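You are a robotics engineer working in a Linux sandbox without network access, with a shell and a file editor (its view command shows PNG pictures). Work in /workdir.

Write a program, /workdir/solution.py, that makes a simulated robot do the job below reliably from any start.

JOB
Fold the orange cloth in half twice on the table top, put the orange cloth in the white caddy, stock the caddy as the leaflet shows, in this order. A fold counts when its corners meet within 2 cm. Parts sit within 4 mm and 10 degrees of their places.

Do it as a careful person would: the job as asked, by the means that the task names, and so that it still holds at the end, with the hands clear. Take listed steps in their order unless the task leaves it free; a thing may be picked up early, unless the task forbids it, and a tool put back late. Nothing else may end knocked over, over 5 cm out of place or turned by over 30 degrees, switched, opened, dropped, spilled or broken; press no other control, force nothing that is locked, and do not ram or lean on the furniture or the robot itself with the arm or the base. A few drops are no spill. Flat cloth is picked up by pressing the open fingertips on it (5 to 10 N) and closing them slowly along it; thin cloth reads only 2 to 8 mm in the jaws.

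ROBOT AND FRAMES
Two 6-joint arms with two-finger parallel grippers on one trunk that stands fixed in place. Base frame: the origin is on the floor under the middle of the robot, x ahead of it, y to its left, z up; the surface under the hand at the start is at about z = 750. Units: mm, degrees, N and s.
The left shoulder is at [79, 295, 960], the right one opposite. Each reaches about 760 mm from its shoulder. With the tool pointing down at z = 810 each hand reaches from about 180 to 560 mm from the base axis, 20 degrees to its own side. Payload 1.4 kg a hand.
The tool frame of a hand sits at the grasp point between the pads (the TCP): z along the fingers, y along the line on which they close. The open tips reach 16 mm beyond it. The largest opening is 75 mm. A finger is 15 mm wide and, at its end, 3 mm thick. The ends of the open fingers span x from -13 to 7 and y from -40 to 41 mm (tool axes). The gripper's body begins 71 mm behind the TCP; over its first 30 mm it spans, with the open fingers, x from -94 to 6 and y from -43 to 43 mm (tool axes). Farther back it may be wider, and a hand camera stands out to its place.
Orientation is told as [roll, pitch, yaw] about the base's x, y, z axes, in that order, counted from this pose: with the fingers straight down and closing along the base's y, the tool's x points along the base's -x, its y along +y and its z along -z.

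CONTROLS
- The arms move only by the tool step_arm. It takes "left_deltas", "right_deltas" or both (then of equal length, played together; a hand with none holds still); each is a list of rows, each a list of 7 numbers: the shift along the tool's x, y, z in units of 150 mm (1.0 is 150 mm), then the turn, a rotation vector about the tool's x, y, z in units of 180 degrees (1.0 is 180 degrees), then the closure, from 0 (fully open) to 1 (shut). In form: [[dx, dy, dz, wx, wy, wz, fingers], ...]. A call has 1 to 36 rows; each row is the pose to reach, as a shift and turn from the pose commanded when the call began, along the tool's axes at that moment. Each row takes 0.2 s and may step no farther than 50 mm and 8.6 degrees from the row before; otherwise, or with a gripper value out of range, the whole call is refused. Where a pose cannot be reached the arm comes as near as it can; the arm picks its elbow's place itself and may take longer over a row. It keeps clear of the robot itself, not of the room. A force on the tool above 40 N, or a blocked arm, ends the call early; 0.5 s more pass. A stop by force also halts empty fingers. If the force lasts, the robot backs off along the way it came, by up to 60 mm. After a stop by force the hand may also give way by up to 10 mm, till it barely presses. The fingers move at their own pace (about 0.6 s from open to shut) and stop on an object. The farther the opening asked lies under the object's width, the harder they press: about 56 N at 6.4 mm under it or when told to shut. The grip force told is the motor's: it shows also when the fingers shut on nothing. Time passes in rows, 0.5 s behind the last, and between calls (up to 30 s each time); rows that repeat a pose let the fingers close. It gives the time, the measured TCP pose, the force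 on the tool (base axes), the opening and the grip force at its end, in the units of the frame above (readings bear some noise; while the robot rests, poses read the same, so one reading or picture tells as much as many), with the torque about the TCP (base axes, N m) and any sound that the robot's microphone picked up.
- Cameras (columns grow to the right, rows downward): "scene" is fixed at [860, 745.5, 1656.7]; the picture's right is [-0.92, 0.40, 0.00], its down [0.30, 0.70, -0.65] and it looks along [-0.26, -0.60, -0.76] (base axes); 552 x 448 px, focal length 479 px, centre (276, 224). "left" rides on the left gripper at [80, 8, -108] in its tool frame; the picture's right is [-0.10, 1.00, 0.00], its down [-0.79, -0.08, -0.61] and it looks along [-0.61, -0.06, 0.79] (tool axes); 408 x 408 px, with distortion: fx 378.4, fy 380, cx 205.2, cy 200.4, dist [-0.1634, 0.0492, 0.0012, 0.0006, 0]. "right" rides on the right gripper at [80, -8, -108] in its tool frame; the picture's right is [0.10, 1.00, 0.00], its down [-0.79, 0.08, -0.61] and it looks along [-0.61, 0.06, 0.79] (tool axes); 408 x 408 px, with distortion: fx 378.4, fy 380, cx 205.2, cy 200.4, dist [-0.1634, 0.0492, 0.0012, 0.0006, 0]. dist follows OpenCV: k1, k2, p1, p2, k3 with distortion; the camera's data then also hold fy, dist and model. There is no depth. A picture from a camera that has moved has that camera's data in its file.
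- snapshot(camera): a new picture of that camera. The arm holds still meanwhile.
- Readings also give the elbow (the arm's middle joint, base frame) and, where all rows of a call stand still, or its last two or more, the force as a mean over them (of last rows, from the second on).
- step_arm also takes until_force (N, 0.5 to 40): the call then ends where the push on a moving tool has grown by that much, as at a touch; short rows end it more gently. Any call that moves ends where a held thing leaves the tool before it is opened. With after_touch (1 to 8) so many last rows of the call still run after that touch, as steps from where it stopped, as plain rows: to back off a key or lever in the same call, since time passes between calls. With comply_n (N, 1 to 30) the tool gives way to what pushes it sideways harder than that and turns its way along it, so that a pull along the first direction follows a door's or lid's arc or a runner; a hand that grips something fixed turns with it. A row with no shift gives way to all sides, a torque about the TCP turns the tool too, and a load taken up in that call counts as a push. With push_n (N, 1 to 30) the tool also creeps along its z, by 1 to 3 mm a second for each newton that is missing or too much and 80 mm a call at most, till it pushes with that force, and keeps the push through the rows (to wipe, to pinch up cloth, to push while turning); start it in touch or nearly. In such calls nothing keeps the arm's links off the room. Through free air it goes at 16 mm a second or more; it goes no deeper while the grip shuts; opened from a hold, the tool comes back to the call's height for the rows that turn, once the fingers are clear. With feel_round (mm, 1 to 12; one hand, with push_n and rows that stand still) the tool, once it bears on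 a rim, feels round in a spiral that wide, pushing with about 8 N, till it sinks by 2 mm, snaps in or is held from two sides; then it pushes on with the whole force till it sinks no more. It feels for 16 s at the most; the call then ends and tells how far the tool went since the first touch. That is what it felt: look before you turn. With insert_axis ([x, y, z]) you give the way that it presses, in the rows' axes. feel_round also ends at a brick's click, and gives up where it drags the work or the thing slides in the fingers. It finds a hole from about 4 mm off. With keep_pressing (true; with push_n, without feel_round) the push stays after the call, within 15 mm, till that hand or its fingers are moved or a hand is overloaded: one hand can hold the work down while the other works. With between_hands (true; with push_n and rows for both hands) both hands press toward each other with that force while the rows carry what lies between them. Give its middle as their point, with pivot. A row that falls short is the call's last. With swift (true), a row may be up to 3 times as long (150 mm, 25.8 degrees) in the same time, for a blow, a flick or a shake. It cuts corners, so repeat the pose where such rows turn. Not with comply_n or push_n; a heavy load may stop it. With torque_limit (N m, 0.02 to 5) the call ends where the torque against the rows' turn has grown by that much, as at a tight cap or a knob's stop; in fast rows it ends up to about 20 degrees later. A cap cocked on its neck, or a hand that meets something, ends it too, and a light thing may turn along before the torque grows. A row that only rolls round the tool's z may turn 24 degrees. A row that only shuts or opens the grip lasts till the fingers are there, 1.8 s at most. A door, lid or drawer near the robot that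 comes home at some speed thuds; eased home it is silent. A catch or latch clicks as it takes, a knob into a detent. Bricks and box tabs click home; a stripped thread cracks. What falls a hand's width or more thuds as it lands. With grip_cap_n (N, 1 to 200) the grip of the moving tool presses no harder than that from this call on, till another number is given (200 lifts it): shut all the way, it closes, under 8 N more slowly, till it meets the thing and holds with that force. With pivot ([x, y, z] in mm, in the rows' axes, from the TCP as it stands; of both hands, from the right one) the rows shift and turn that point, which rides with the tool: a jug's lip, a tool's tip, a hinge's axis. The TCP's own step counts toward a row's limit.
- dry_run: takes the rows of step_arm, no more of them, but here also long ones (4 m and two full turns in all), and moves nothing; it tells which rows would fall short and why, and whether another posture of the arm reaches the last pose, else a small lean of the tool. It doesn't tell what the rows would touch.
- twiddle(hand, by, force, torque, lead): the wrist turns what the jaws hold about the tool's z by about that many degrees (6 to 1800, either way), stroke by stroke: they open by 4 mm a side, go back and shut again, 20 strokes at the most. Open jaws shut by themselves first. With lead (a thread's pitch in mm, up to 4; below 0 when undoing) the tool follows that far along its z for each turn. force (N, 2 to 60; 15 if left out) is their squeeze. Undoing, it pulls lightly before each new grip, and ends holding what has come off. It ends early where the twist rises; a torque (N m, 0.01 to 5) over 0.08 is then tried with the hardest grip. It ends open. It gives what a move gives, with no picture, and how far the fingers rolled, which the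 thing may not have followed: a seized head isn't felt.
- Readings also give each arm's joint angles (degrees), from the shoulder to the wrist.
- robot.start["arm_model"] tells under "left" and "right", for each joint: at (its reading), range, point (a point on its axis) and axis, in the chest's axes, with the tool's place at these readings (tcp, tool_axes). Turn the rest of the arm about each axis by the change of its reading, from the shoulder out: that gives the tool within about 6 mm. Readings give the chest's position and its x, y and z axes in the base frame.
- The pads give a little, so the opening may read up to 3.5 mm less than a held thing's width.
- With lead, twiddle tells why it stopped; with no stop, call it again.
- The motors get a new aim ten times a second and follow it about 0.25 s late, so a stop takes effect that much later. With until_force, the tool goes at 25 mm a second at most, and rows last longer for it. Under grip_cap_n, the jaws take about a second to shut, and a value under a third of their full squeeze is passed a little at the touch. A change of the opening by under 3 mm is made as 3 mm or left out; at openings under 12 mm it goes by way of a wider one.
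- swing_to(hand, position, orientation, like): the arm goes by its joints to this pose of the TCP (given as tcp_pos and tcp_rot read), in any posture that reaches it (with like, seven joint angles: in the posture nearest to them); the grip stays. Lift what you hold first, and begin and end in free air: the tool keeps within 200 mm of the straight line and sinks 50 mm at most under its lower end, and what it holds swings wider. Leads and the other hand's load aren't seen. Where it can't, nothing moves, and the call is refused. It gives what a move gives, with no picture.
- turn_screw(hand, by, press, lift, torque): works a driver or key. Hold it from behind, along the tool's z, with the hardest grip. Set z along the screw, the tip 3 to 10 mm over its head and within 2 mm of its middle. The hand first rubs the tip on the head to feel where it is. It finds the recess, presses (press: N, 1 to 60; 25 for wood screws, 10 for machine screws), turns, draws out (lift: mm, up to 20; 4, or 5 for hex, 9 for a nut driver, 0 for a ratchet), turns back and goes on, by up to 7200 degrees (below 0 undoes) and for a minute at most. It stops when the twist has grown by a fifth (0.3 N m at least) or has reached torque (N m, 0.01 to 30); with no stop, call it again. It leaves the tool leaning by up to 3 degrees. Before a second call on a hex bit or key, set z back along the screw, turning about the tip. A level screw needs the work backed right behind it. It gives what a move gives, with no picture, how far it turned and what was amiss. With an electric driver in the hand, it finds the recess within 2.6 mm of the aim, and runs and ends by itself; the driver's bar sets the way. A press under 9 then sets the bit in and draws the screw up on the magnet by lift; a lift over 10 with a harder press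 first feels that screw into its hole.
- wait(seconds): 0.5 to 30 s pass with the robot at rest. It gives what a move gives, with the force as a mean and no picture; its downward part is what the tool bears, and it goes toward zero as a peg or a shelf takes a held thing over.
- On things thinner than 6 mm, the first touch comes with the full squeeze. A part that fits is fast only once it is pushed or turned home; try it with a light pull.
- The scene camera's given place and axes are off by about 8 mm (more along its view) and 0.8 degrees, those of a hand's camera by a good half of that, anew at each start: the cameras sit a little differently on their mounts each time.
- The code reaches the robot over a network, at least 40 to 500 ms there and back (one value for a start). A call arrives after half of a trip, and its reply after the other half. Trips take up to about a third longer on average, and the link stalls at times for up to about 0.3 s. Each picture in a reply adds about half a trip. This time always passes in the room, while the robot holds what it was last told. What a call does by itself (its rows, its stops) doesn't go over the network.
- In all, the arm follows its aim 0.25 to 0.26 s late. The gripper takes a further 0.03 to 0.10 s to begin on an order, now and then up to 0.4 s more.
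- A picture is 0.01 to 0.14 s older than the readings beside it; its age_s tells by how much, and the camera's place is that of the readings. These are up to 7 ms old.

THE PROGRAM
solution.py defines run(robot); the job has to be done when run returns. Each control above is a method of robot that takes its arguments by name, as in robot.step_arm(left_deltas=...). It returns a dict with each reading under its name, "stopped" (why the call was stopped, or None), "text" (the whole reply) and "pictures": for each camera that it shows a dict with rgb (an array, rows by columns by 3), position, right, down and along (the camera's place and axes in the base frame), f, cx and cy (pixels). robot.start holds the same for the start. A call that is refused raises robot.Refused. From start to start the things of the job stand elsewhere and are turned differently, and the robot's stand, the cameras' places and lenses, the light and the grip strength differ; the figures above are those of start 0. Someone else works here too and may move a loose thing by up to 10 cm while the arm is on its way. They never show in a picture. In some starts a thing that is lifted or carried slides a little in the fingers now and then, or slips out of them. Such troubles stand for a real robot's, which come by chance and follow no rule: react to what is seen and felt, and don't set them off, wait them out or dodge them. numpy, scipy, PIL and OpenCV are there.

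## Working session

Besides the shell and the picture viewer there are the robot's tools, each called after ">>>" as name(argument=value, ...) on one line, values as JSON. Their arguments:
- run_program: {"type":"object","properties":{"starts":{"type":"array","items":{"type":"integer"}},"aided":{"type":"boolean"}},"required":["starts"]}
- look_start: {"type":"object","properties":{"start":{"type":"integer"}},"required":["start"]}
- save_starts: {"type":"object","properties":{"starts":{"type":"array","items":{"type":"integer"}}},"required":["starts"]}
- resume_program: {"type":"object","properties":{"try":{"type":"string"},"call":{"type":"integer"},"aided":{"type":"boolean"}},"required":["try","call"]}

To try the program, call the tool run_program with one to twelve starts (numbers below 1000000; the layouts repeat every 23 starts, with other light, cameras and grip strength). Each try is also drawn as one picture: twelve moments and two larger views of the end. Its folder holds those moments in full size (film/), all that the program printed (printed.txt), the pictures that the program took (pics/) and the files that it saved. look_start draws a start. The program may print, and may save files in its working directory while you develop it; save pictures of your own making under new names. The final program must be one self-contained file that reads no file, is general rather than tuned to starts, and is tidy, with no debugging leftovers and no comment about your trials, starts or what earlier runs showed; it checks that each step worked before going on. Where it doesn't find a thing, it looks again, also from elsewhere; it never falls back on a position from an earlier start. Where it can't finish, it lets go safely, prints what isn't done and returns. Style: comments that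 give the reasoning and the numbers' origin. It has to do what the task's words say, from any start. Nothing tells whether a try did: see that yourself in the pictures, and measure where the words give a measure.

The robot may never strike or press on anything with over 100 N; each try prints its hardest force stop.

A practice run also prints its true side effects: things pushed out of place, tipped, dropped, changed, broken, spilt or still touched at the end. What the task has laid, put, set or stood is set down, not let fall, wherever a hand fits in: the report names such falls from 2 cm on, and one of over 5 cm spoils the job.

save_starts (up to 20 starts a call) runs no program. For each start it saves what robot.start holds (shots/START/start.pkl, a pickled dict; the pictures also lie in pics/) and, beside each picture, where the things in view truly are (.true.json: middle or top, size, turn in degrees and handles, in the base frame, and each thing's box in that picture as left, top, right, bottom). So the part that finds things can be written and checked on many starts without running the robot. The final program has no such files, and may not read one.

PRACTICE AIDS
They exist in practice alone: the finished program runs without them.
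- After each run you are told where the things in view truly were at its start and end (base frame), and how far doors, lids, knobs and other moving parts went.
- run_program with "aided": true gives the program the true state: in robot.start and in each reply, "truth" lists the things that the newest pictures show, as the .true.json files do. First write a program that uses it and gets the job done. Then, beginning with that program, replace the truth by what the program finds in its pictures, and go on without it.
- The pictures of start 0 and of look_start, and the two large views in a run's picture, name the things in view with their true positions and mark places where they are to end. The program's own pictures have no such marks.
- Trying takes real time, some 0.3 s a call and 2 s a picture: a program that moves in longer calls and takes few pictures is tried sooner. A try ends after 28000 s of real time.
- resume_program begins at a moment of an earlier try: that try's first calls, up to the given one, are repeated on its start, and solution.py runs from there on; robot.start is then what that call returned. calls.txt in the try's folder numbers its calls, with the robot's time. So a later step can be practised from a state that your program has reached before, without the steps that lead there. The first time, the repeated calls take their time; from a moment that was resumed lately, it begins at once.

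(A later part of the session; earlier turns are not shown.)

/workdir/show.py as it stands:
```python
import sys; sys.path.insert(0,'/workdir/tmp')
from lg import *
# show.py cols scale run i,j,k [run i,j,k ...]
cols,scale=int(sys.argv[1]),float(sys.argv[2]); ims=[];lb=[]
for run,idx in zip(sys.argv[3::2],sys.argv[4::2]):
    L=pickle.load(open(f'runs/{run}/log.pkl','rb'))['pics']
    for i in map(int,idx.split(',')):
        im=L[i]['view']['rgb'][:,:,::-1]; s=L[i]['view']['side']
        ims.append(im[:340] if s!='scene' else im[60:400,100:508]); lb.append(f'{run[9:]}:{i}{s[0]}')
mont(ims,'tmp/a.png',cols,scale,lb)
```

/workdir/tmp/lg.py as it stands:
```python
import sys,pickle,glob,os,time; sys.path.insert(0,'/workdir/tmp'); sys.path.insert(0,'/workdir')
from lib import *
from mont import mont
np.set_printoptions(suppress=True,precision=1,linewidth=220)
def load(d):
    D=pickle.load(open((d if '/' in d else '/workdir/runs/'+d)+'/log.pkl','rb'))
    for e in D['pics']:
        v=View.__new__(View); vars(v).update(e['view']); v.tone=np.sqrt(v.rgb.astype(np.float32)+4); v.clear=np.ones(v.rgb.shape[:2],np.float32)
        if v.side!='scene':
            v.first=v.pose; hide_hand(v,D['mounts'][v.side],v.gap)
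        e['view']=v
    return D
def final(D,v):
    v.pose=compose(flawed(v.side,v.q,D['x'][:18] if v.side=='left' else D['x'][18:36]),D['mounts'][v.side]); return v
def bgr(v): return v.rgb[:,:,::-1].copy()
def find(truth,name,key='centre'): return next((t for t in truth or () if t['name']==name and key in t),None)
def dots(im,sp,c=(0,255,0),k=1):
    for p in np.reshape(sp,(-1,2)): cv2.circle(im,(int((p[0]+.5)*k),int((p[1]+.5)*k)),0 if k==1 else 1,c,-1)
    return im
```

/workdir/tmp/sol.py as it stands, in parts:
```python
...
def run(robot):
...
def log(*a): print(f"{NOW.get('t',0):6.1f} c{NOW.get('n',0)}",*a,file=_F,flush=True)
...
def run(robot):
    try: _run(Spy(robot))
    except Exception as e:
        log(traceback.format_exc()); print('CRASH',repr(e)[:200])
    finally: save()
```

```bash
cd /workdir; python tmp/f3.py 043; for s in 2526 2523; do grep -n "" runs/043_start$s/log.txt | grep -v "route\|vantage\|see_\|choose" | tail -26 | cut -c1-220; done
```

```text
2507 1 pre [ 8. -1.] [ 7. 14.] laid [ 9. -2.  8.  2.  8. -1.] free [ 8. -2.  7.  1. 12. -2.] brought [ 8. -2.  7.  1. 12. -2.] in [ 4.  2. -2.  6.  7. -6.] 69.4,15.7,1. 47.4,-19.9,1.
2511 1 pre [6. 6.] [ 8. 19.] laid [ 6.  5. -8.  2. -4. -3.] free [  5.   6. -11.   3.  -5.  -1.] brought [  5.   6. -11.   3.  -4.  -2.] in [  0.  11. -17.   9. -10.   0.] 69.1,26.6,1. 48.,-9.2,1.
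2514 1 pre [9. 3.] [ 5. 18.] laid [ 5.  4.  4.  2.  1. -5.] free [ 5.  3.  5.  0.  8. -9.] brought [ 6.  4.  5.  0.  9. -8.] in [ -3.  10.  -2.  -1.   6. -11.] 68.9,17.1,1. 47.9,-29.8,1.
2515 1 pre [ 8. -3.] [ 4. 10.] laid [ 7. -4.  5. -1.  3. -4.] free [ 7. -3.  2. -5.  7. -5.] brought [ 7. -3.  2. -5.  9. -6.] in [ 2.  9. -8.  8.  6. -2.] 69.9,16.7,1. 47.5,-19.8,1.
2523 1 pre [9. 2.] [ 8. 17.] laid [ 8.  4. -4. 15. -2. 10.] free [  7.   3. -15.  19.  -7.  20.] brought [  7.   4. -16.  19.  -8.  20.] in [-23.  17. -44.  31. -36.  30.] 49.9,17.6,1. 48.9,-9.3,1.
2524 1 pre [4. 2.] [6. 6.] laid [ 2.  4.  2. 17.  2. 21.] free [ 3.  1.  0.  5.  0. 14.] brought [ 3.  2. -4.  7. -3. 16.] in [  3.   8. -10.  12.   1.   9.] 40.6,18.6,1. 46.6,-0.1,-1.
2526 1 pre [6. 3.] [ 5. 12.] laid [5. 2. 6. 1. 2. 1.] free [ 5.  4. -1.  5.  1.  6.] brought [ 5.  4. -1.  5.  1.  6.] in [-10.  28. -21.  36. -15.  30.] 69.5,19.4,1. 47.5,-19.8,1.
mean pre [7. 2.] [ 6. 14.] laid [6. 2. 2. 5. 1. 3.] free [ 6.  2. -2.  4.  2.  3.] brought [ 6.  2. -3.  4.  2.  3.] in [ -4.  12. -15.  14.  -6.   7.]
std pre [2. 3.] [1. 4.] laid [2. 3. 5. 7. 4. 9.] free [ 2.  3.  8.  7.  6. 10.] brought [ 2.  3.  8.  7.  7. 10.] in [ 9.  8. 14. 13. 15. 16.]
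put-in: brought, scooped, laid, free; y offsets then x offsets
2507 y [-2.  1. -2.] [2. 7. 2.] [-2. -1. -6.] [ 2.  6. -6.] x [ 8.  7. 12.] [7. 3. 9.] [6. 4. 8.] [ 4. -2.  7.] bottom corner [139. -17.  16.] laid-tip [-49.  -9.  -6.] free-tip [-43. -31.  -3.]
2511 y [ 6.  3. -2.] [8. 5. 0.] [8. 5. 1.] [11.  9.  0.] x [  5. -11.  -4.] [  4. -14.  -9.] [  4. -15. -10.] [  0. -17. -10.] bottom corner [138. -15.  24.] laid-tip [-40. -16.  -1.] free-tip [-36. -28. -17.]
2514 y [ 4.  0. -8.] [12.  9. -1.] [12. 12.  4.] [ 10.  -1. -11.] x [6. 5. 9.] [3. 5. 6.] [-1.  0.  1.] [-3. -2.  6.] bottom corner [136. -15.  24.] laid-tip [-44. -18.  -2.] free-tip [-46. -28.   2.]
2515 y [-3. -5. -6.] [ 2.  0. -3.] [5. 3. 2.] [ 9.  8. -2.] x [7. 2. 9.] [ 5. -2.  4.] [ 3. -4.  2.] [ 2. -8.  6.] bottom corner [136. -14.  20.] laid-tip [-47. -21.  -2.] free-tip [-48. -32. -16.]
2523 y [ 4. 19. 20.] [ 9. 16. 20.] [23. 32. 34.] [17. 31. 30.] x [  7. -16.  -8.] [  2. -19. -11.] [-21. -43. -35.] [-23. -44. -36.] bottom corner [137. -21.  20.] laid-tip [-28. -33. -13.] free-tip [-24. -34. -19.]
2524 y [ 2.  7. 16.] [ 5. 13. 17.] [ 4. 11. 13.] [ 8. 12.  9.] x [ 3. -4. -3.] [ 2. -7. -1.] [ 2. -7.  1.] [  3. -10.   1.] bottom corner [137. -20.  29.] laid-tip [-44. -24.   4.] free-tip [-48. -32. -16.]
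2526 y [4. 5. 6.] [6. 7. 7.] [ 8. 10. 10.] [28. 36. 30.] x [ 5. -1.  1.] [ 4. -6. -3.] [ 3. -6. -3.] [-10. -21. -15.] bottom corner [134. -12.  24.] laid-tip [-42. -17.  -0.] free-tip [-36. -47.  -2.]
324: 242.1 c119 PIC 38 left scoop
326: 242.1 c119 corner (-1,) None
327: 242.1 c120 PIC 39 left g
328: 242.1 c120 ## has_moved False 0.0s
329: 244.5 c121   go l 7 [177.9  -6.9   4.5] e [ 0.5  0.4 -2.2] [0.1 0.3 0.2] F [-1.   0.1  1.2] gap 75.0  
330: 247.1 c122   go l 10 [179.   12.6  20.7] e [ 0.4 -1.2 -0.3] [ 0.1 -0.1 -0.1] F [-0.6 -0.8 -0.5] gap 44.0  
331: 248.7 c123   go l 5 [177.4   2.9  25.2] e [1.1 0.5 0.2] [ 0.1 -0.3 -0.4] F [ 1.2 -0.8 -2. ] gap 10.4 stopped in row 5 (left hand): the held thing left the tool; the commanded pose is now the measured one 
332: 249.7 c124   grip [('l', 0, 8.0)] {'grip_cap_n': 200} 
333: 249.7 c124 ## scoop True [('l', -1, array([ 50., -20.,   1.]), 8.0, array([178. ,   3. ,  24.8]), array([-44.2, -18.8]))]
334: 249.7 c125 PIC 40 left scoop
335: 249.7 c125 STATE scooped 40 T 138,-6,31 128,-5,38 131,-5,43 134,-12,24
336: 252.5 c126   go l 10 [180.2   3.6 127.6] e [-6.   2.8 -7.2] [ 0.8  1.1 -0. ] F [-0.5  0.7 -1.6] gap 8.0  
337: 252.5 c126   contrive {'l': (([-17., 217., 138.]), ([ 8., -3., -1.]), 0.0)}
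338: 256.2 c127   go l 15 [-20.1 213.9 132.7] e [ 0.3  4.3 -5.2] [0.4 0.4 0.5] F [-4.3  0.   0.2] gap 8.0  
339: 256.2 c127   contrive {'l': (([-17., 203., 111.]), ([ 5., -0., -0.]), 0.0)}
340: 259.9 c128   go l 15 [-18.  148.   23.1] e [ 5.6 -3.8  6.6] [-1.1 -1.9 -0.8] F [2.1 0.9 1. ] gap 8.0  
341: 259.9 c129 PIC 41 left let_go
342: 259.9 c129 STATE laid [(([-18. , 148. ,  23.1]), ([-44.2, -18.8]), ([ 47.5, -19.8,   1. ]))] 41 T -57,139,29 -66,141,35 -63,141,41 -60,131,23
343: 263.6 c130   go l 13 [-18.  117.2  85.6] e [-0.8  1.5 -3.8] [ 0.4  0.1 -0.3] F [ 3.  -0.6 -0.4] gap 55.6  
344: 263.6 c131 PIC 42 left let_go
345: 263.6 c131 STATE free 42 T -64,129,12 -75,137,15 -69,131,21 -54,101,21
348: 266.0 c132   go l 8 [171.3  40.4 269.8] e [0.5 2.  2.5] [ 0.1 -0.6  0.2] F [ 1.6 -0.2  0.8] gap 74.6  
349: 266.0 c133 PIC 43 left is_in
351: 266.0 c133 STATE in T -64,129,12 -75,137,15 -69,131,21 -54,101,21
352: 266.0 c133 @@ in 1 [30, 9, 14, 34, 5, 42]
354: 269.3 c134   go l 12 [ 114.7 -405.6  237.5] e [-1.8 -2.3  3.2] [ 0.4 -0.3  0.6] F [1.2 1.  0.9] gap 74.6  
499: 395.6 c189   go l 14 [188.7  -9.1  89.1] e [-2.1  0.9  0.5] [ 0.4  0.4 -0.2] F [ 2.2 -0.8  0.6] gap 74.8  
500: 395.6 c190 PIC 54 left scoop
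502: 395.6 c190 corner (-1,) None
503: 395.6 c191 PIC 55 left g
504: 395.6 c191 ## has_moved False 0.0s
505: 398.0 c192   go l 7 [186.7  -5.4   6.9] e [ 1.8 -0.3  0.2] [-0.   0.1  0. ] F [-1.2 -0.5  2.2] gap 74.8  
506: 401.1 c193   go l 10 [186.5  12.   21.1] e [1.3 0.5 0.1] [-0.2  0.   0.4] F [-0.4  1.2 -0.5] gap 44.8  
507: 402.8 c194   go l 5 [188.6   0.5  25.9] e [-2.   0.8  1. ] [ 0.1  0.  -0.2] F [ 0.3 -1.1 -1.5] gap 12.0  
508: 403.8 c195   grip [('l', 0, 8.9)] {'grip_cap_n': 200} 
509: 403.8 c195 ## scoop True [('l', -1, array([ 50., -10.,   1.]), 8.9, array([188.4,   0.6,  26.3]), array([-45.5, -18.6]))]
510: 403.8 c196 PIC 56 left scoop
511: 403.8 c196 STATE scooped 56 T 139,-12,28 118,-5,20 126,-1,30 137,-21,20
512: 406.7 c197   go l 10 [190.1   7.3 131.7] e [-2.7  1.  -3.2] [ 0.9  0.1 -0.3] F [-0.7  0.7 -1.6] gap 8.8  
513: 406.7 c197   contrive {'l': (([-15., 217., 138.]), ([ 8., -1., -1.]), 0.0)}
514: 410.6 c198   go l 16 [-14.3 213.5 134.3] e [-2.7  1.4 -3.4] [1.  0.5 0.1] F [-4.8  0.2 -1.2] gap 8.8  
515: 414.3 c199   go l 15 [-13.5 151.6  27.6] e [ 6.2 -8.2 10.8] [-2.1 -3.1 -1.7] F [ 2.4 -1.5  2.5] gap 8.8  
516: 414.3 c200 PIC 57 left let_go
517: 414.3 c200 STATE laid [(([-13.5, 151.6,  27.6]), ([-45.5, -18.6]), ([48.9, -9.3,  1. ]))] 57 T -62,142,30 -84,151,19 -76,153,29 -41,119,15
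518: 418.1 c201   go l 14 [-14.1 120.5  90.2] e [-0.2  2.7 -3.3] [0.4 0.2 0.4] F [ 3.9 -0.2 -0.4] gap 57.0  
519: 418.1 c202 PIC 58 left let_go
520: 418.1 c202 STATE free 58 T -60,135,20 -81,149,7 -73,148,19 -37,118,9
523: 421.0 c203   go l 10 [153.9 -28.  388.9] e [0.6 3.3 3.4] [ 0.6 -0.8  0.8] F [ 1.7 -0.2  1.5] gap 75.0  
524: 421.0 c204 PIC 59 left is_in
526: 421.0 c204 STATE in T -60,135,20 -81,149,7 -73,148,19 -37,118,9
527: 421.0 c204 @@ in 1 [29, 9, 25, 47, 18, 55]
529: 424.3 c205   go l 12 [  64.7 -408.1  234.7] e [-2.2 -2.9  0.4] [-0.4 -0.3  0.8] F [1.1 1.6 1.7] gap 75.0  
```

```bash
cd /workdir; python - <<'EOF'
import subprocess,re
a=[]
for s in (2526,2523,2507,2514):
    t=open(f'runs/043_start{s}/log.txt').read()
    i=int(re.findall(r'STATE scooped (\d+)',t)[-1]); a+=[f'043_start{s}',f'{i},{i+1},{i+2},{i+3}']
subprocess.run(['python','show.py','4','1']+a)
EOF
for s in 2507 2511 2514 2515 2524; do grep -B2 "STATE laid" runs/043_start$s/log.txt | tail -3 | head -1; done
```

```text
 383.1 c162   go l 16 [-20.6 145.6  22.8] e [ 4.7 -0.3  6.4] [-1.1 -1.9 -0.7] F [ 0.6 -0.2  2.1] gap 8.7  
 293.5 c140   go l 15 [-18.5 152.7  24.2] e [ 5.  -6.8  7.6] [-1.8 -2.1 -1.3] F [ 1.4 -0.9  2.7] gap 8.4  
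 290.4 c148   go l 14 [  6.9 152.1  23.9] e [ 5.8 -7.2  7.4] [-0.9 -2.1 -1.1] F [0.6 0.6 2.9] gap 8.4  
 263.5 c137   go l 15 [-20.4 154.9  23.5] e [ 6.1 -4.8  7. ] [-1.2 -1.9 -0.7] F [ 1.6 -0.3  1.8] gap 8.4  
 259.9 c130   go l 15 [-13.9 149.8  23.5] e [ 5.6 -1.1  7.2] [-0.1 -1.6  0.2] F [-0.2  0.   2.5] gap 8.7  
```

View /workdir/tmp/a.png

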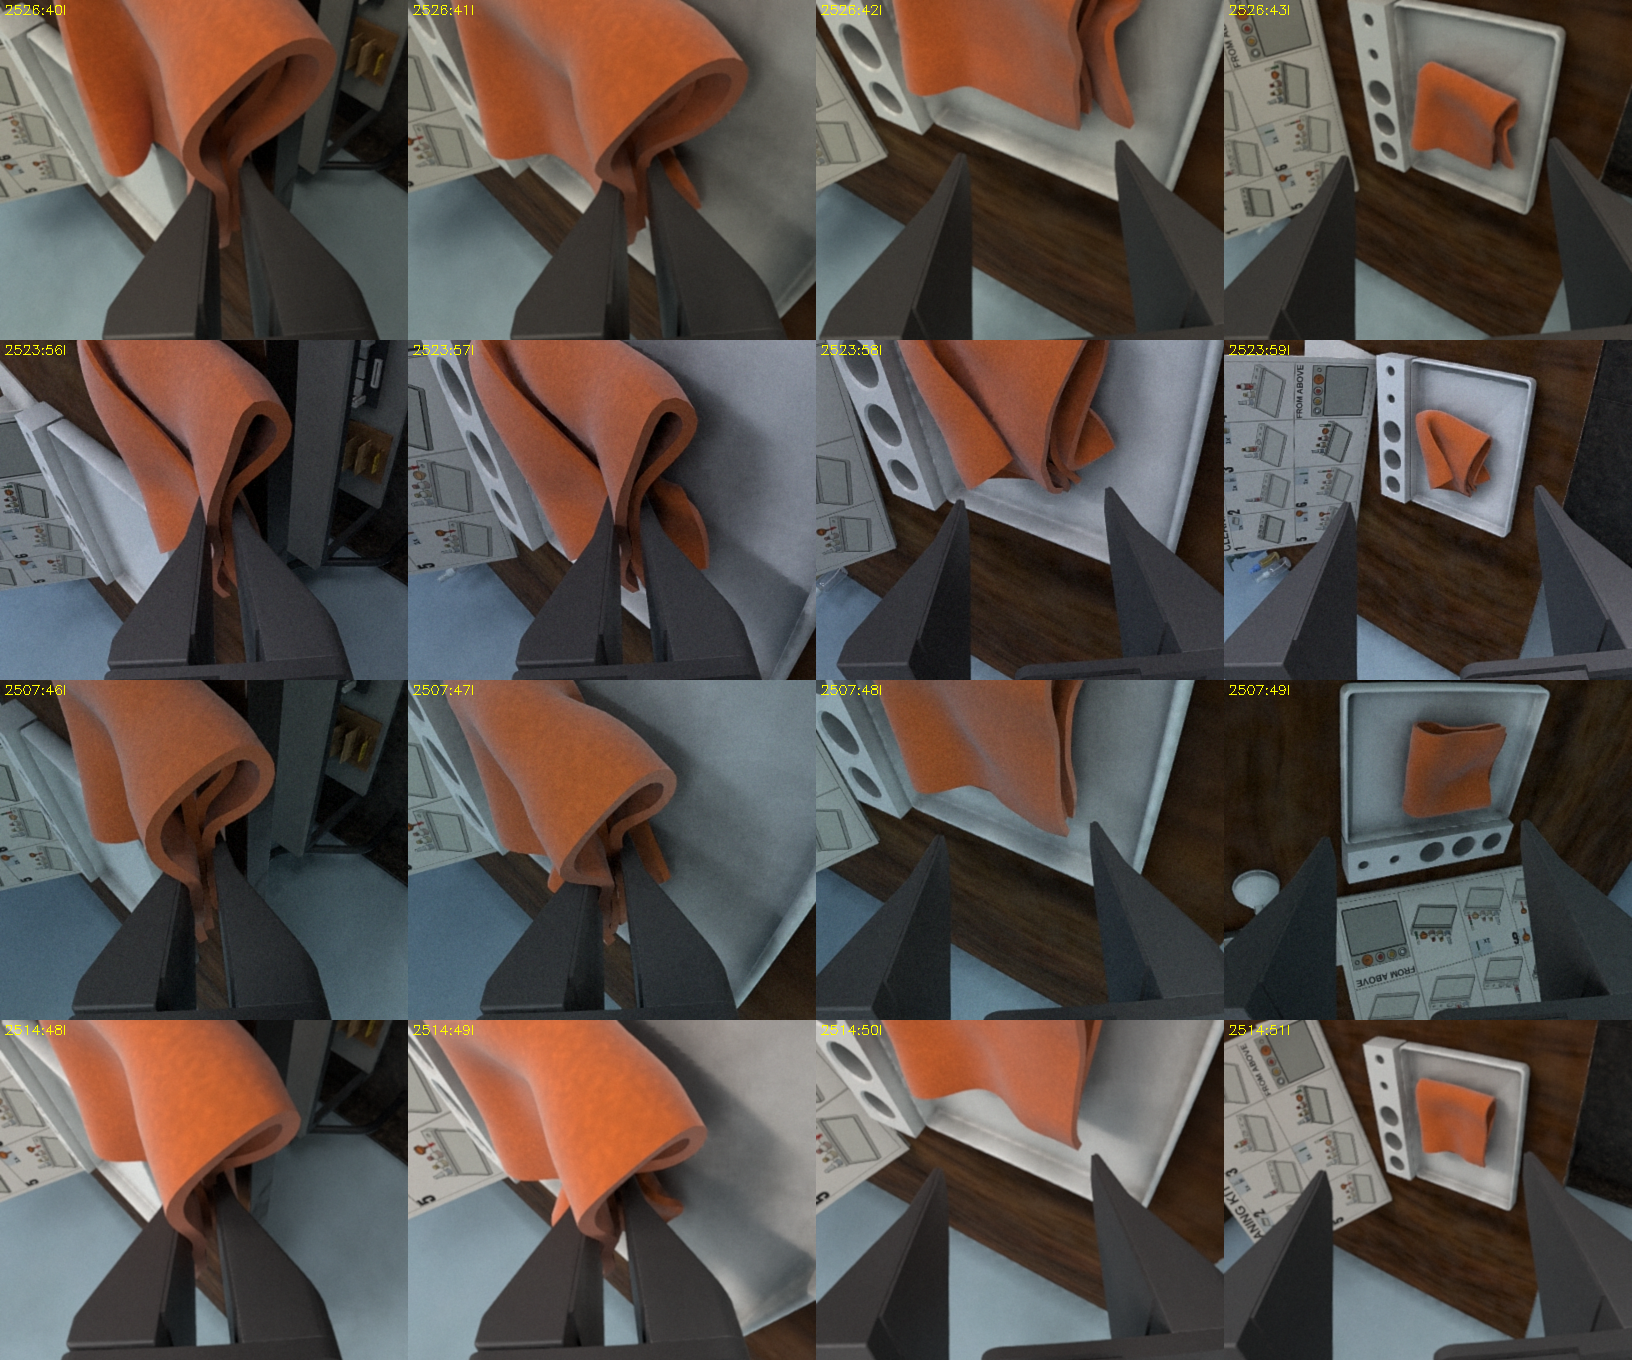

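```bash
cd /workdir; cat exp/r1.py; cat exp/hooks.py; cat exp/tail.py; cat src/20_arm.py | sed -n 95,216p
```

```text
import json
def restore(robot,run,pic):
    E=pickle.load(open(f'/workdir/runs/{run}/log.pkl','rb')); e=E['pics'][pic]
    class R0: start=pickle.load(open(f'/workdir/shots/{int(run.split("start")[1])%23}/start.pkl','rb'))
    S=Survey(R0); S.robot=robot
    for a in S.arms.values(): a.robot=robot; a.take(robot.start); a.command=a.reading; a.opening=0 if a.gap<15 else 75
    robot.start['pictures']=R0.start['pictures']
    S.x,S.cov,S.mounts=e['x'].copy(),E['cov'],e['mounts']; S.room.frame=e['frame']; S.publish(); del S.room.boxes['unknown']
    c=next(c for c in (find(t,'white caddy','top') for t in [E['start']]+[x['truth'] for x in E['pics']]) if c)
    f=flat_pose(vec(*c['top'][:2],c['yaw'])); NOW['F']=carried(f,-170*Y),f[1]; TC(E['start']); NOW['truth']=e['truth']; robot.start['truth']=e['truth']
    class K: survey=S; room=S.room; arms=list(S.arms.values()); balls=staticmethod(lambda:np.zeros((0,4)))
    return S,Cloth(K)
def pop():
    Q=json.load(open('/workdir/tmp/q.json')); q=Q.pop(0); json.dump(Q,open('/workdir/tmp/q.json','w')); return q
def tr(C,arm,rows,jaws,speed=45):
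    rows=np.array(rows,float); spans=np.maximum(np.maximum(norm(np.diff(rows[:,:3],axis=0)),abs(np.diff(rows[:,3]))/3),abs(np.diff(rows[:,4]))*1.3)
    marks=np.r_[0,np.cumsum(np.ceil(spans/(.2*speed)))]; where=np.r_[1:marks[-1]+1,marks[-1]]
    R=np.stack([np.interp(where,marks,c) for c in rows.T],1); J=np.c_[R[:,4],np.tile(jaws[1:],(len(R),1))]
    return drive({arm:list(zip(*C.jaw_pose(R[:,:3],R[:,3],J)))},False,openings={arm:np.interp(where-1,marks,rows[:,3])})
def run(robot):
    q=pop(); S,C=restore(robot,q['run'],q['pic']); C.layers=2; arm=S.arms[q['arm']]; jaws=vec(*q['jaws']); arm.load=vec((*FINGERTIPS,3))
    arm.swing(shifted(arm.pose,3*Z)); C.hooks[arm]=vec(22,-14)
    T=TC(); lie=T[[0,3],:2].mean(0)+C.tip(arm)[:2]*0
    def show(tag): S.picture(arm); print(tag,TS(),'|',end=' ')
    dy=q.get('dy',0); dx=q.get('dx',0); dz=q.get('dz',0)
    for P in q.get('path',[[(0,4,22,jaws[0],0),(0,2,6,jaws[0],0)]]):
        C.carry([{arm:(np.r_[lie+(22+dx+x,14+dy+y),12+z+dz],C.axes((sl,*jaws[1:]))@about(Z,r))} for x,y,z,sl,r in P],60)
    t=C.tip(arm); print(q['v'],dx,dy,dz,jaws,t.round(),end=' '); show('laid')
    arm.load=NO_LOAD; s=jaws[0]; g=arm.gap
    for k,rows in enumerate(eval(q['rows'])):
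        rows=np.array(rows,float)+np.r_[t,0,0]; tr(C,arm,rows,jaws,q.get('speed',45)); show(f's{k}')
    print(gaps(6))
TN=dict(zip(OUTLINES,('sealed blue spray','small refill bottle','small water bottle','orange funnel','neck brush')))
def P(part): return None if part.pose is None else (loc(part.pose[0]),part.pose[1][:,2].round(2))
def hook(cls,name,show):
    f=getattr(cls,name)
    def g(s,*a,**k):
        t=time.process_time(); r=f(s,*a,**k); log('##',name,*show(s,r,*a),f'{time.process_time()-t:.1f}s'); return r
    setattr(cls,name,g)
def tl(l): return round(np.degrees(np.arctan2(-l[1][2,0],-l[1][2,2])))
hook(Kit,'check',lambda s,r,p,v,pose,*a:(p.name,round(r[1],2),loc(r[0][0]),r[0][0]-pose[0],p.level))
hook(Kit,'plan',lambda s,r,p,*a:(p.name,r and (r[0].side,tl(r[1]),r[1][0].round(),loc(r[2][0]))))
hook(Kit,'in_hand',lambda s,r,v,*a:(r,s.hold[0],round(heading(s.hold[1][::-2,2]),1),loc(s.held[0])))
hook(Stocking,'sight_seat',lambda s,r,p,*a:(None if r is None else (r-s.seat(p),loc(r)),))
hook(Stocking,'sits',lambda s,r,p,v,*a:(p.name,r))
hook(Stocking,'wall_grip',lambda s,r,*a:(r[0].side,r[1][0],tl(r[1])))
hook(Stocking,'locate',lambda s,r,*a:(s.spot(),))
def true_frame():
    if 'F' not in NOW:
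        c=next((c for c in (find(t,'white caddy','top') for t in [NOW['robot'].start.get('truth')]+[e['truth'] for e in LOG]) if c),None)
        if c is None: return NOW['S'].room.frame
        f=flat_pose(vec(*c['top'][:2],c['yaw'])); NOW['F']=carried(f,-170*Y),f[1]
    return NOW['F']
def TC(truth=None):
    c=find(truth or NOW['truth'],'orange cloth')
    if c is None: return None
    F=true_frame(); C=(vec(*c['own_corners'])-F[0])@F[1]
    if 'idx' not in NOW: NOW['idx']=[int((C[:,:2]@d).argmax()) for d in((-1,-1),(1,-1),(1,1),(-1,1))]
    return C[NOW['idx']]
def TS():
    if not NOW['robot'].start.get('truth'): return ''
    C=TC(); return '' if C is None else 'T '+' '.join(','.join(str(round(x)) for x in c) for c in C)
def state(tag,arm=None):
    if not NOW['robot'].start.get('truth'): return
    if arm: NOW['S'].picture(arm)
    else: scene()
    log('STATE',tag,len(LOG)-1,TS())
def gaps(n):
    C=TC(); return None if C is None else [round(norm((C[i]-C[j])[:2])) for i,j in((0,3),(1,2),(0,1),(2,3),(0,2),(1,3))[:n]]
hook(Cloth,'measure',lambda s,r,*a:(s.corners.ravel(),TS()))
hook(Cloth,'rim_below',lambda s,r,*a:(len(r[0]),TS()))
hook(Cloth,'has_moved',lambda s,r,*a:(r,))
hook(Cloth,'plan_turn',lambda s,r,*a:(s.inset,round(r[0],1),a[0],r[1].side,r[2],r[3]))
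hook(Cloth,'seek',lambda s,r,*a:(r,))
hook(Cloth,'lay',lambda s,r,*a:(a[1],))
hook(Cloth,'choose',lambda s,r,*a:(round(r[0],1),))
hook(Cloth,'drag',lambda s,r,*a:(a[0].ravel(),a[1].ravel()))
_cc=cloth_corner
def cloth_corner(*a):
    r=_cc(*a); log('corner',a[1:],r); return r
_scoop=Cloth.scoop
def scoop(s,takes,wary):
    r=_scoop(s,takes,wary); log('## scoop',r,[(a.side[0],t[0],t[1],a.gap,s.tip(a),s.hooks.get(a)) for a,t in takes.items()]); print('s',*[a.gap for a in takes],end=' ')
    state('scooped',next(iter(takes)))
    return r
Cloth.scoop=scoop
_lg=Cloth.let_go
def let_go(s,jaws,*r):
    state('laid '+str([(s.tip(a),s.hooks[a],s.jaws(a.pose[1],jaws[a])) for a in jaws]).replace('array',''),next(iter(jaws)))
    _lg(s,jaws,*r); state('free',next(iter(jaws)))
Cloth.let_go=let_go
_con=Room.contrive
def contrive(s,w,*a):
    r=_con(s,w,*a); d={a.side[0]:(loc(w[a][0]).round(),turn_of(w[a][1].T@r[a][1]).round(),round(float(s.strain(a,r[a],4,('left','right'))),1)) for a in w}
    d={k:v for k,v in d.items() if abs(v[1]).max()>4 or v[2]>1}
    if d: log('  contrive',str(d).replace('array',''))
    return r
Room.contrive=contrive
def attempt(K,part,f):
    for k in range(4):
        try: return f(part)
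        except Cramped as e: log('CRAMPED',e); print('[cramped]',end=' '); K.make_room(part)
        except Trouble as e: log('TROUBLE',traceback.format_exc()); print(f'[{e}]',end=' '); K.after_trouble()
    raise Trouble('gave up')


_run=run
def run(robot):
    try: _run(Spy(robot))
    except Exception as e:
        log(traceback.format_exc()); print('CRASH',repr(e)[:200])
    finally: save()
            before = q
        return list(zip(*forward(self.side, np.array(aims))))

    def learn(self, q_before):
        """Kalman step: a joint that has just moved freely trails by one half of its play. One that
        sticks although it trails by more shows that the play is wider."""
        trail = inverse(self.side, self.command) - self.q
        travel = abs(self.q - q_before)
        self.play_cov += np.eye(2) * 0.003 * min(1 + travel.max() / 8, 4)
        stuck = self.lead * (trail - self.play[:, 0]) > self.play[:, 1] + 0.2
        for j in np.flatnonzero(((travel > 0.2) | stuck) & (abs(self.lead) > 0.99)):
            h = vec(1, self.lead[j])
            # Stick and slip scatter it by 0.2 degrees; after a fast move the joint is still creeping.
            noise = 0.04 + (travel[j] / 25) ** 2
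            gain = self.play_cov[j] @ h / (h @ self.play_cov[j] @ h + noise)
            self.play[j] += gain * (trail[j] - h @ self.play[j])
            self.play_cov[j] -= np.outer(gain, h @ self.play_cov[j])
        self.play[:, 1] = np.clip(self.play[:, 1], 0.4 * JOINT_PLAY, 2 * JOINT_PLAY)

    def row(self, command, opening):
        place, axes = self.command
        return np.r_[axes.T @ (command[0] - place) / 150, turn_of(axes.T @ command[1]) / 180,
                     1 - opening / FULL_GAP].tolist()

    def move(self, *poses, speed=200, opening=None, free=True, **options):
        """Goes through the poses at `speed` mm/s. Returns why it was stopped, or None."""
        if opening is not None:
            self.opening = opening
        return glide({self: poses}, speed, free, **options)

    def arc(self, start, goal):
        """Poses on the way on which every joint turns evenly; it stays within reach if its ends do."""
        a, b = self.joints(start, 10), self.joints(goal, 10)
        return list(zip(*flawed(self.side, np.linspace(a, b, int(abs(b - a).max() / 5) + 2)[1:], self.flaws)))

    def settle(self, pose, within=1.0, tries=2):
        for _ in range(tries):
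            mm, deg = apart(self.pose, pose)
            if mm < within and deg < 0.6 * within:
                break
            self.move(pose, speed=60)

    def relax(self):
        """Ends a push where the hand has got to, so that it does not spring on when it comes free."""
        self.move(self.pose, speed=60, free=False)

    def leaning(self, pose, point, force):
        """The pose to aim at so that the hand, held at `pose`, pushes with `force` at `point` (tool axes).
        Aiming straight into the table instead would make the soft wrist skid."""
        q = self.joints(pose, 10)

        def place(q):
            return carried(flawed(self.side, q, self.flaws), point)

        torques = force @ jacobian(place, q)[1] * np.degrees(1e-3)
        return flawed(self.side, np.clip(q + JOINT_GIVE * torques, JOINT_LOW, JOINT_HIGH), self.flaws)

    def swing(self, pose):
        """A move by the joints. Its aim is absolute, so it also makes the command known exactly."""
        q_before, q = self.q, self.joints(pose)
        self.lead = np.sign(q - q_before)
        command = forward(self.side, q + self.play[:, 0] + self.lead * self.play[:, 1])
        self.take(self.robot.swing_to(hand=self.side, position=command[0].tolist(),
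                                      orientation=to_rpy(command[1]).tolist()))
        self.command = command
        self.learn(q_before)


def drive(paths, free=True, onward=False, openings=None, **options):
    """Plays equally long paths, given by arm, as may be an opening for each pose. Returns why they were
    stopped, or None."""
    arms = list(paths)
    q_before = [arm.q for arm in arms]
    rows, numbers = [tuple(arm.command for arm in arms)], [0]
    for number, goal in enumerate(zip(*[arm.commands(paths[arm], onward) for arm in arms])):
        last = rows[-1]
        n = int(max(max(mm / ROW_MM, deg / ROW_DEG) for mm, deg in map(apart, last, goal))) + 1
        rows += [tuple(blend(a, b, k / n) for a, b in zip(last, goal)) for k in range(1, n + 1)]
        numbers += [number] * n
    for first in range(1, len(rows), MAX_ROWS):
        part = rows[first:first + MAX_ROWS]
        deltas = {arm.side + "_deltas": [] for arm in arms}
        for i, arm in enumerate(arms):
            for row, number in zip(part, numbers[first:]):
                arm.opening = openings[arm][number] if openings else arm.opening
                deltas[arm.side + "_deltas"].append(arm.row(row[i], arm.opening))
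        reply = arms[0].robot.step_arm(**deltas, **options)
        stopped = reply["stopped"] or ("out of reach" if "out of reach" in reply["text"] else None)
        for i, arm in enumerate(arms):
            arm.take(reply)
            arm.command = part[-1][i]
            if stopped and "measured one" in stopped:
                arm.command = arm.reading
            elif stopped:
                # The command then rests on the rows' way, level with the tool.
                way = [r[i] for r in rows[first - 1:first + MAX_ROWS]]
                way = [blend(a, b, s) for a, b in zip(way[:-1], way[1:]) for s in np.linspace(0, 1, 12)]
                arm.command = min(way, key=lambda pose: np.dot(apart(pose, arm.reading), (1, 0.3)))
                arm.play_cov[:, 0, 0] += 0.3
        if stopped:
            return stopped
    if free:
        for arm, q in zip(arms, q_before):
            arm.learn(q)
    return None


def glide(ways, speed, free=True, **options):
    """Takes each arm through its poses, all in step."""
    return drive(dict(zip(ways, sample([[arm.pose, *way] for arm, way in ways.items()], speed))), free, **options)


def grip(openings, **options):
    """Plays a row for each opening, given by arm, and leaves the arms' commands as they are."""
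    deltas = {arm.side + "_deltas": [arm.row(arm.command, o) for o in rows] for arm, rows in openings.items()}
    reply = next(iter(openings)).robot.step_arm(**deltas, **options)
    for arm, rows in openings.items():
        arm.take(reply)
        arm.opening = rows[-1]
        if reply["stopped"]:
            arm.command, arm.opening = arm.reading, np.clip(arm.gap, 0, FULL_GAP)
    return reply["stopped"]
```

```bash
cd /workdir; cat src/25_shape.py | sed -n 55,194p; sed -n 1,110p src/50_survey.py
```

```text
    """The pose with these axes that brings `anchor` (tool axes) to `point`."""
    place = point - (axes @ anchor[..., None])[..., 0]
    return place, np.broadcast_to(axes, (*place.shape, 3))


def fingertips(arm):
    return carried(arm.pose, FINGERTIPS)


class Room:
    """What the hands keep clear of, by name: boxes, and things made of balls. Its frame has its origin
    on the table's near edge, x along that edge to the right and y into the table."""

    def __init__(self, arms):
        self.arms, self.frame = arms, None
        self.berth = 0    # mm that are kept from the things over and above the margins
        base = np.zeros(3), np.eye(3)
        # The robot's beam and turrets reach as far as dry_run lets a hand come. Until the table has
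        # been searched, the hands stay above bottle height.
        self.boxes = {"beam": [box(base, (-100, 173), (-440, 440), (755, 858))],
                      "unknown": [box(base, (0, 2000), (-2000, 2000), (0, TABLE_Z + 125))]}
        self.things = {"turrets": np.array([(*place[:2], z, 75) for place in TURRET.values() for z in (880, 940)])}

    def at(self, x, y, z=0.0):
        return carried(self.frame, np.stack(np.broadcast_arrays(x, y, z), -1))

    def local(self, points):
        return (points - self.frame[0]) @ self.frame[1]

    def other(self, arm):
        return next(other for other in self.arms.values() if other is not arm)

    def air(self, balls, but=()):
        """For each ball of a hand, the air around it. The fingers' ends may touch the table."""
        gaps = [clearance(balls, np.vstack([thing for name, thing in self.things.items() if name not in but])) - self.berth]
        for name, boxes in self.boxes.items():
            for one in boxes if name not in but else ():
                gaps.append(off_box(balls, *one))
                if name == "table":
                    gaps[-1] += 4    # its height is well known
                    gaps[-1][..., :TIP_BALLS] = 100
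        return np.min(gaps, 0)

    def misfits(self, arm, pose, gap, but=(), margin=10):
        """By how much a pose comes too near to the joints' limits and to all that is not named in `but`."""
        balls, other, q = body(arm, pose, gap), self.other(arm), arm.joints(pose)
        # The robot refuses to come near its beam, and goes by the motors' readings.
        beam = off_box(body(arm, forward(arm.side, q), gap), *self.boxes["beam"][0]).min(-1, keepdims=True)
        out = [6 - joint_room(q), (margin - self.air(balls, but)) / 3, 2 * (3 - beam)]
        if other.side not in but:
            out.append(crowding(balls, body(other, other.pose, other.gap)))
        return np.maximum(np.concatenate(out, -1), 0)

    def strain(self, *args, **options):
        return (self.misfits(*args, **options) ** 2).sum(-1)

    def contrive(self, wishes, gap, like):
        """Turns each hand as little as need be about its fingertips, so that it is within reach and clear;
        least readily about the line on which it closes, which would twist the cloth. A wish is (point, axes)
        by arm. Returns the poses by arm."""
        but = [arm.side for arm in wishes]

        def poses(x):
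            return {arm: placed(point, axes @ turn(x[..., 3 * i:3 * i + 3]))
                    for i, (arm, (point, axes)) in enumerate(wishes.items())}

        def misses(x):
            tried = poses(x)
            out = [x / np.tile((40, 10, 20), len(wishes)), *[self.misfits(arm, pose, gap, but) for arm, pose in tried.items()]]
            if len(tried) == 2:
                out.append(crowding(*[body(arm, pose, gap) for arm, pose in tried.items()]))
            return np.concatenate(out, -1)

        def slope(step):
            tried = misses(start + step + 0.01 * np.eye(len(step) + 1, len(step), -1))
            return (tried[1:] - tried[0]).T / 0.01

        start = np.concatenate([turn_of(axes.T @ like[arm][1]) for arm, (_, axes) in wishes.items()])
        fit = least_squares(lambda step: misses(start + step), 0 * start, slope, x_scale=10, ftol=1e-3, max_nfev=25)
        return poses(start + fit.x)

    def route(self, arm, goal, but=()):
        """The clearest of the ways that rise, go over by the joints and come down, and its strain."""
        start, gap = arm.pose, max(arm.gap, arm.opening)
        ends = self.strain(arm, stacked([start, goal]), gap, but, margin=18).max()    # no way avoids these

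        def rise(pose, height, back, aside):
            way = Z - back * pose[1][:, 2] * vec(1, 1, 0) - back * toward(arm.bearing(pose[0]))
            way += aside * toward(heading(pose[0] - self.other(arm).pose[0]))
            q = arm.joints(shifted(pose, np.outer(np.linspace(0, height, int(height / 25) + 1), way)), 16)
            # Where the wrist would come near a limit, the hand leans instead.
            q[:, 3:] = np.clip(q, np.minimum(JOINT_LOW + 6, q[0]), np.maximum(JOINT_HIGH - 6, q[0]))[:, 3:]
            return list(zip(*flawed(arm.side, q, arm.flaws)))

        best = (np.inf, None, None)
        asides = (0,) if self.other(arm).side in but else (0, 0.9)
        weights = vec(1, 1, 900, 200) / 150
        for up, down, back, aside in sorted(grid(*[(0, 45, 95, 150, 210)] * 2, (0, 0.35), asides), key=weights.dot):
            detour = weights @ (up, down, back, aside)
            if best[0] < detour + 0.3:
                break
            first, last = rise(start, up, back, aside), rise(goal, down, back, aside)[::-1]
            way = [*first[1:], *arm.arc(first[-1], last[0]), *last[1:]]
            strains = self.strain(arm, stacked(way), gap, but, margin=18)
            # Going straight up or down beside a thing is safe at any distance, crossing is not.
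            strain = max(strains.max() - ends, 0) + strains[len(first) - 1:-len(last)].sum()
            best = min(best, (strain + detour, strain, way), key=lambda option: option[0])
        return best[2], best[1]

    def travel(self, arm, goal, but=(), opening=None, speed=230, ask=True):
        """Takes a hand through free air to a pose; an empty other hand that is in the way is parked."""
        other = self.other(arm)
        way, strain = self.route(arm, goal, (*but, other.side))
        if crowding(body(arm, stacked(way), arm.gap), body(other, other.pose, other.gap)).any():
            if ask and not len(other.load):
                self.park(other, ask=False)
            way, strain = self.route(arm, goal, but)
        if strain > 300:
            raise Trouble(f"the {arm.side} hand has no clear way")
        stopped = arm.move(*way, speed=speed, opening=opening)
        if stopped == "out of reach":    # the robot finds the arms too near to each other
            self.step_aside(arm)
            stopped = arm.move(*self.route(arm, goal, but)[0], speed=speed)
        if stopped:
            raise Trouble(f"the {arm.side} hand was stopped on its way: {stopped}")

    def step_aside(self, arm):
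        """Moves a hand by 60 mm to where it has the most room."""
        poses = placed(arm.pose[0] + 60 * unit(grid((-1, 0, 1), (-1, 0, 1), (0.3, 1))), arm.pose[1], np.zeros(3))
        arm.move(chosen(poses, self.strain(arm, poses, arm.gap, margin=25).argmin()), speed=100)

    def park(self, arm, ask=True):
        if apart(arm.pose, PARKED[arm.side])[0] > 40:
            self.travel(arm, PARKED[arm.side], ask=ask)


def crowding(balls, others):
    """By how much two arms are too near. The robot's own check refuses moves from about 15 mm on, and goes
    by the motors' readings."""
    return np.maximum(40 - clearance(balls, others), 0) / 3


# ------------------------------------------------------------------ knowing where the hands are

TABLE_END = 715.0    # mm from the caddy's middle to the table's right end


def warmth(view):
    """High on wood and on the cloth, about zero on the floor and on all that is grey."""
    return view.tone[..., 0] - view.tone[..., 2]


def redness(view):
    return cv2.GaussianBlur(view.tone[..., 0] - view.tone[..., 1], (0, 0), 0.8)


def orange(view):
    """1 where the picture has the cloth's colour. Its redness is 2.7 to 4.3, the wood's less than half of that."""
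    red = redness(view)
    sure = red[(red > 2.4) & (red < 4.8) & (view.tone[..., 0] > 10.5)]
    level = np.median(sure) if len(sure) > 300 else 3.5
    return ((red > 0.68 * level) & (red < 1.5 * level)).astype(np.float32)


def sight_edge(view, frame, search, slant):
    """Two spots in the picture on the table's near edge, which may lie `search` mm and `slant` degrees
    off the x axis of `frame`; or None. Beyond the edge nothing is as brown as the wood."""
    view = copy.copy(view)
    view.clear = view.clear * (1 - cv2.dilate(orange(view), np.ones((9, 9))))
    along = np.arange(-400, 900, 5.0)
    along = along[view.shows(view.project(carried(frame, np.outer(along, X)))) | (search > 30)]
    if len(along) < 8:
        return None
    middle = (view.on_level(view.centre, TABLE_Z)[0] - frame[0]) @ frame[1][:, 0]
    lines = grid(np.arange(-search, search + 1, 1.5), np.arange(-slant, slant + 0.1, 1.0))
    inward = lines[:, :1] + np.tan(np.radians(lines[:, 1:])) * (along - middle)
    points = carried(frame, along[:, None] * X + inward[..., None] * Y)
    brown = cv2.GaussianBlur(np.clip(warmth(view), 0.3, 1.8), (0, 0), 1.0)
    inside, outside = [view.project(points + side * 2.5 * frame[1][:, 1]) for side in (1, -1)]
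    contrast = (pick(brown, inside) - pick(brown, outside)) * view.shows(inside) * view.shows(outside)
    points = points[contrast.sum(1).argmax()]
    spots, steps = view.across(points, np.broadcast_to(frame[1][:, 0], points.shape))
    found, weight = view.edges(brown, spots, steps, 4, lambda d: d / 0.25)
    good = weight > 0.5
    if good.sum() < 8:
        return None
    flat = view.on_level(found[good], TABLE_Z)[:, :2]
    line = cv2.fitLine(flat.astype(np.float32), cv2.DIST_HUBER, 0.5, 0.01, 0.001)[:, 0]
    off, on = (flat - line[2:]) @ vec(-line[1], line[0]), (flat - line[2:]) @ line[:2]
    on = on[abs(off) < 1.2]
    if len(on) < max(8, 0.5 * view.shows(spots).sum()):
        return None
    return view.project(np.array([at_height(line[2:] + s * line[:2], TABLE_Z) for s in np.percentile(on, (15, 85))]))


class Survey:
    """A Kalman filter over the flaws of both arms, the table's near edge and the caddy, each of the two
    as (x, y, yaw). The caddy stands level and its shape is known, so a picture of it tells where that
    camera truly is; a picture of the edge tells it across the edge."""

    EDGE, CADDY = slice(-6, -3), slice(-3, None)

    def __init__(self, robot):
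        self.robot = robot
        self.arms = {side: Arm(robot, side) for side in TURRET}
        self.room = Room(self.arms)
        self.stated = {side: stated_mount(robot, side) for side in TURRET}
        self.mounts = dict(self.stated)
        n = len(FLAW_SIZES)
        self.slices = {"left": slice(0, n), "right": slice(n, 2 * n)}
        self.x = np.zeros(2 * n + 6)
        self.cov = np.diag(np.r_[FLAW_SIZES, FLAW_SIZES, np.ones(6)] ** 2)

    @property
    def caddy(self):
        return flat_pose(self.x[self.CADDY])

    def guess(self, which, spot, cov):
        """Forgets where the caddy or the edge was."""
        self.x[which] = spot
        self.cov[which], self.cov[:, which] = 0, 0
        self.cov[which, which] = cov
        self.publish()

    def publish(self):
        for side, arm in self.arms.items():
            arm.flaws = self.x[self.slices[side]].copy()
        if self.room.frame is not None:
            self.room.frame = flat_pose(self.x[self.EDGE])
            self.room.boxes["table"] = [box(self.room.frame, (-600, TABLE_END), (0, 900), (-100, 0))]
            self.room.boxes["caddy"] = caddy_boxes(self.caddy)

    def camera(self, view, x):
        return compose(flawed(view.side, view.q, x[self.slices[view.side]]), self.mounts[view.side])

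    def update(self, view):
        """Brings a view's pose up to what is now known."""
        view.pose = self.camera(view, self.x)
        hide_hand(view, self.mounts[view.side], view.gap)
        return view

    def picture(self, arm):
        view = View(self.robot.snapshot(camera=arm.side)["pictures"][arm.side])
        # The wrist creeps on after a move. The picture's stated pose tells where it is now.
        place, axes = compose(view.pose, inverted(self.stated[arm.side]))
        arm.reading = place, Rotation.from_matrix(axes).as_matrix()
        view.side, view.q, view.gap = arm.side, arm.q - BACKLASH * arm.lead, arm.gap
        return self.update(view)

    def fuse(self, view, misses, noise, limit):
```

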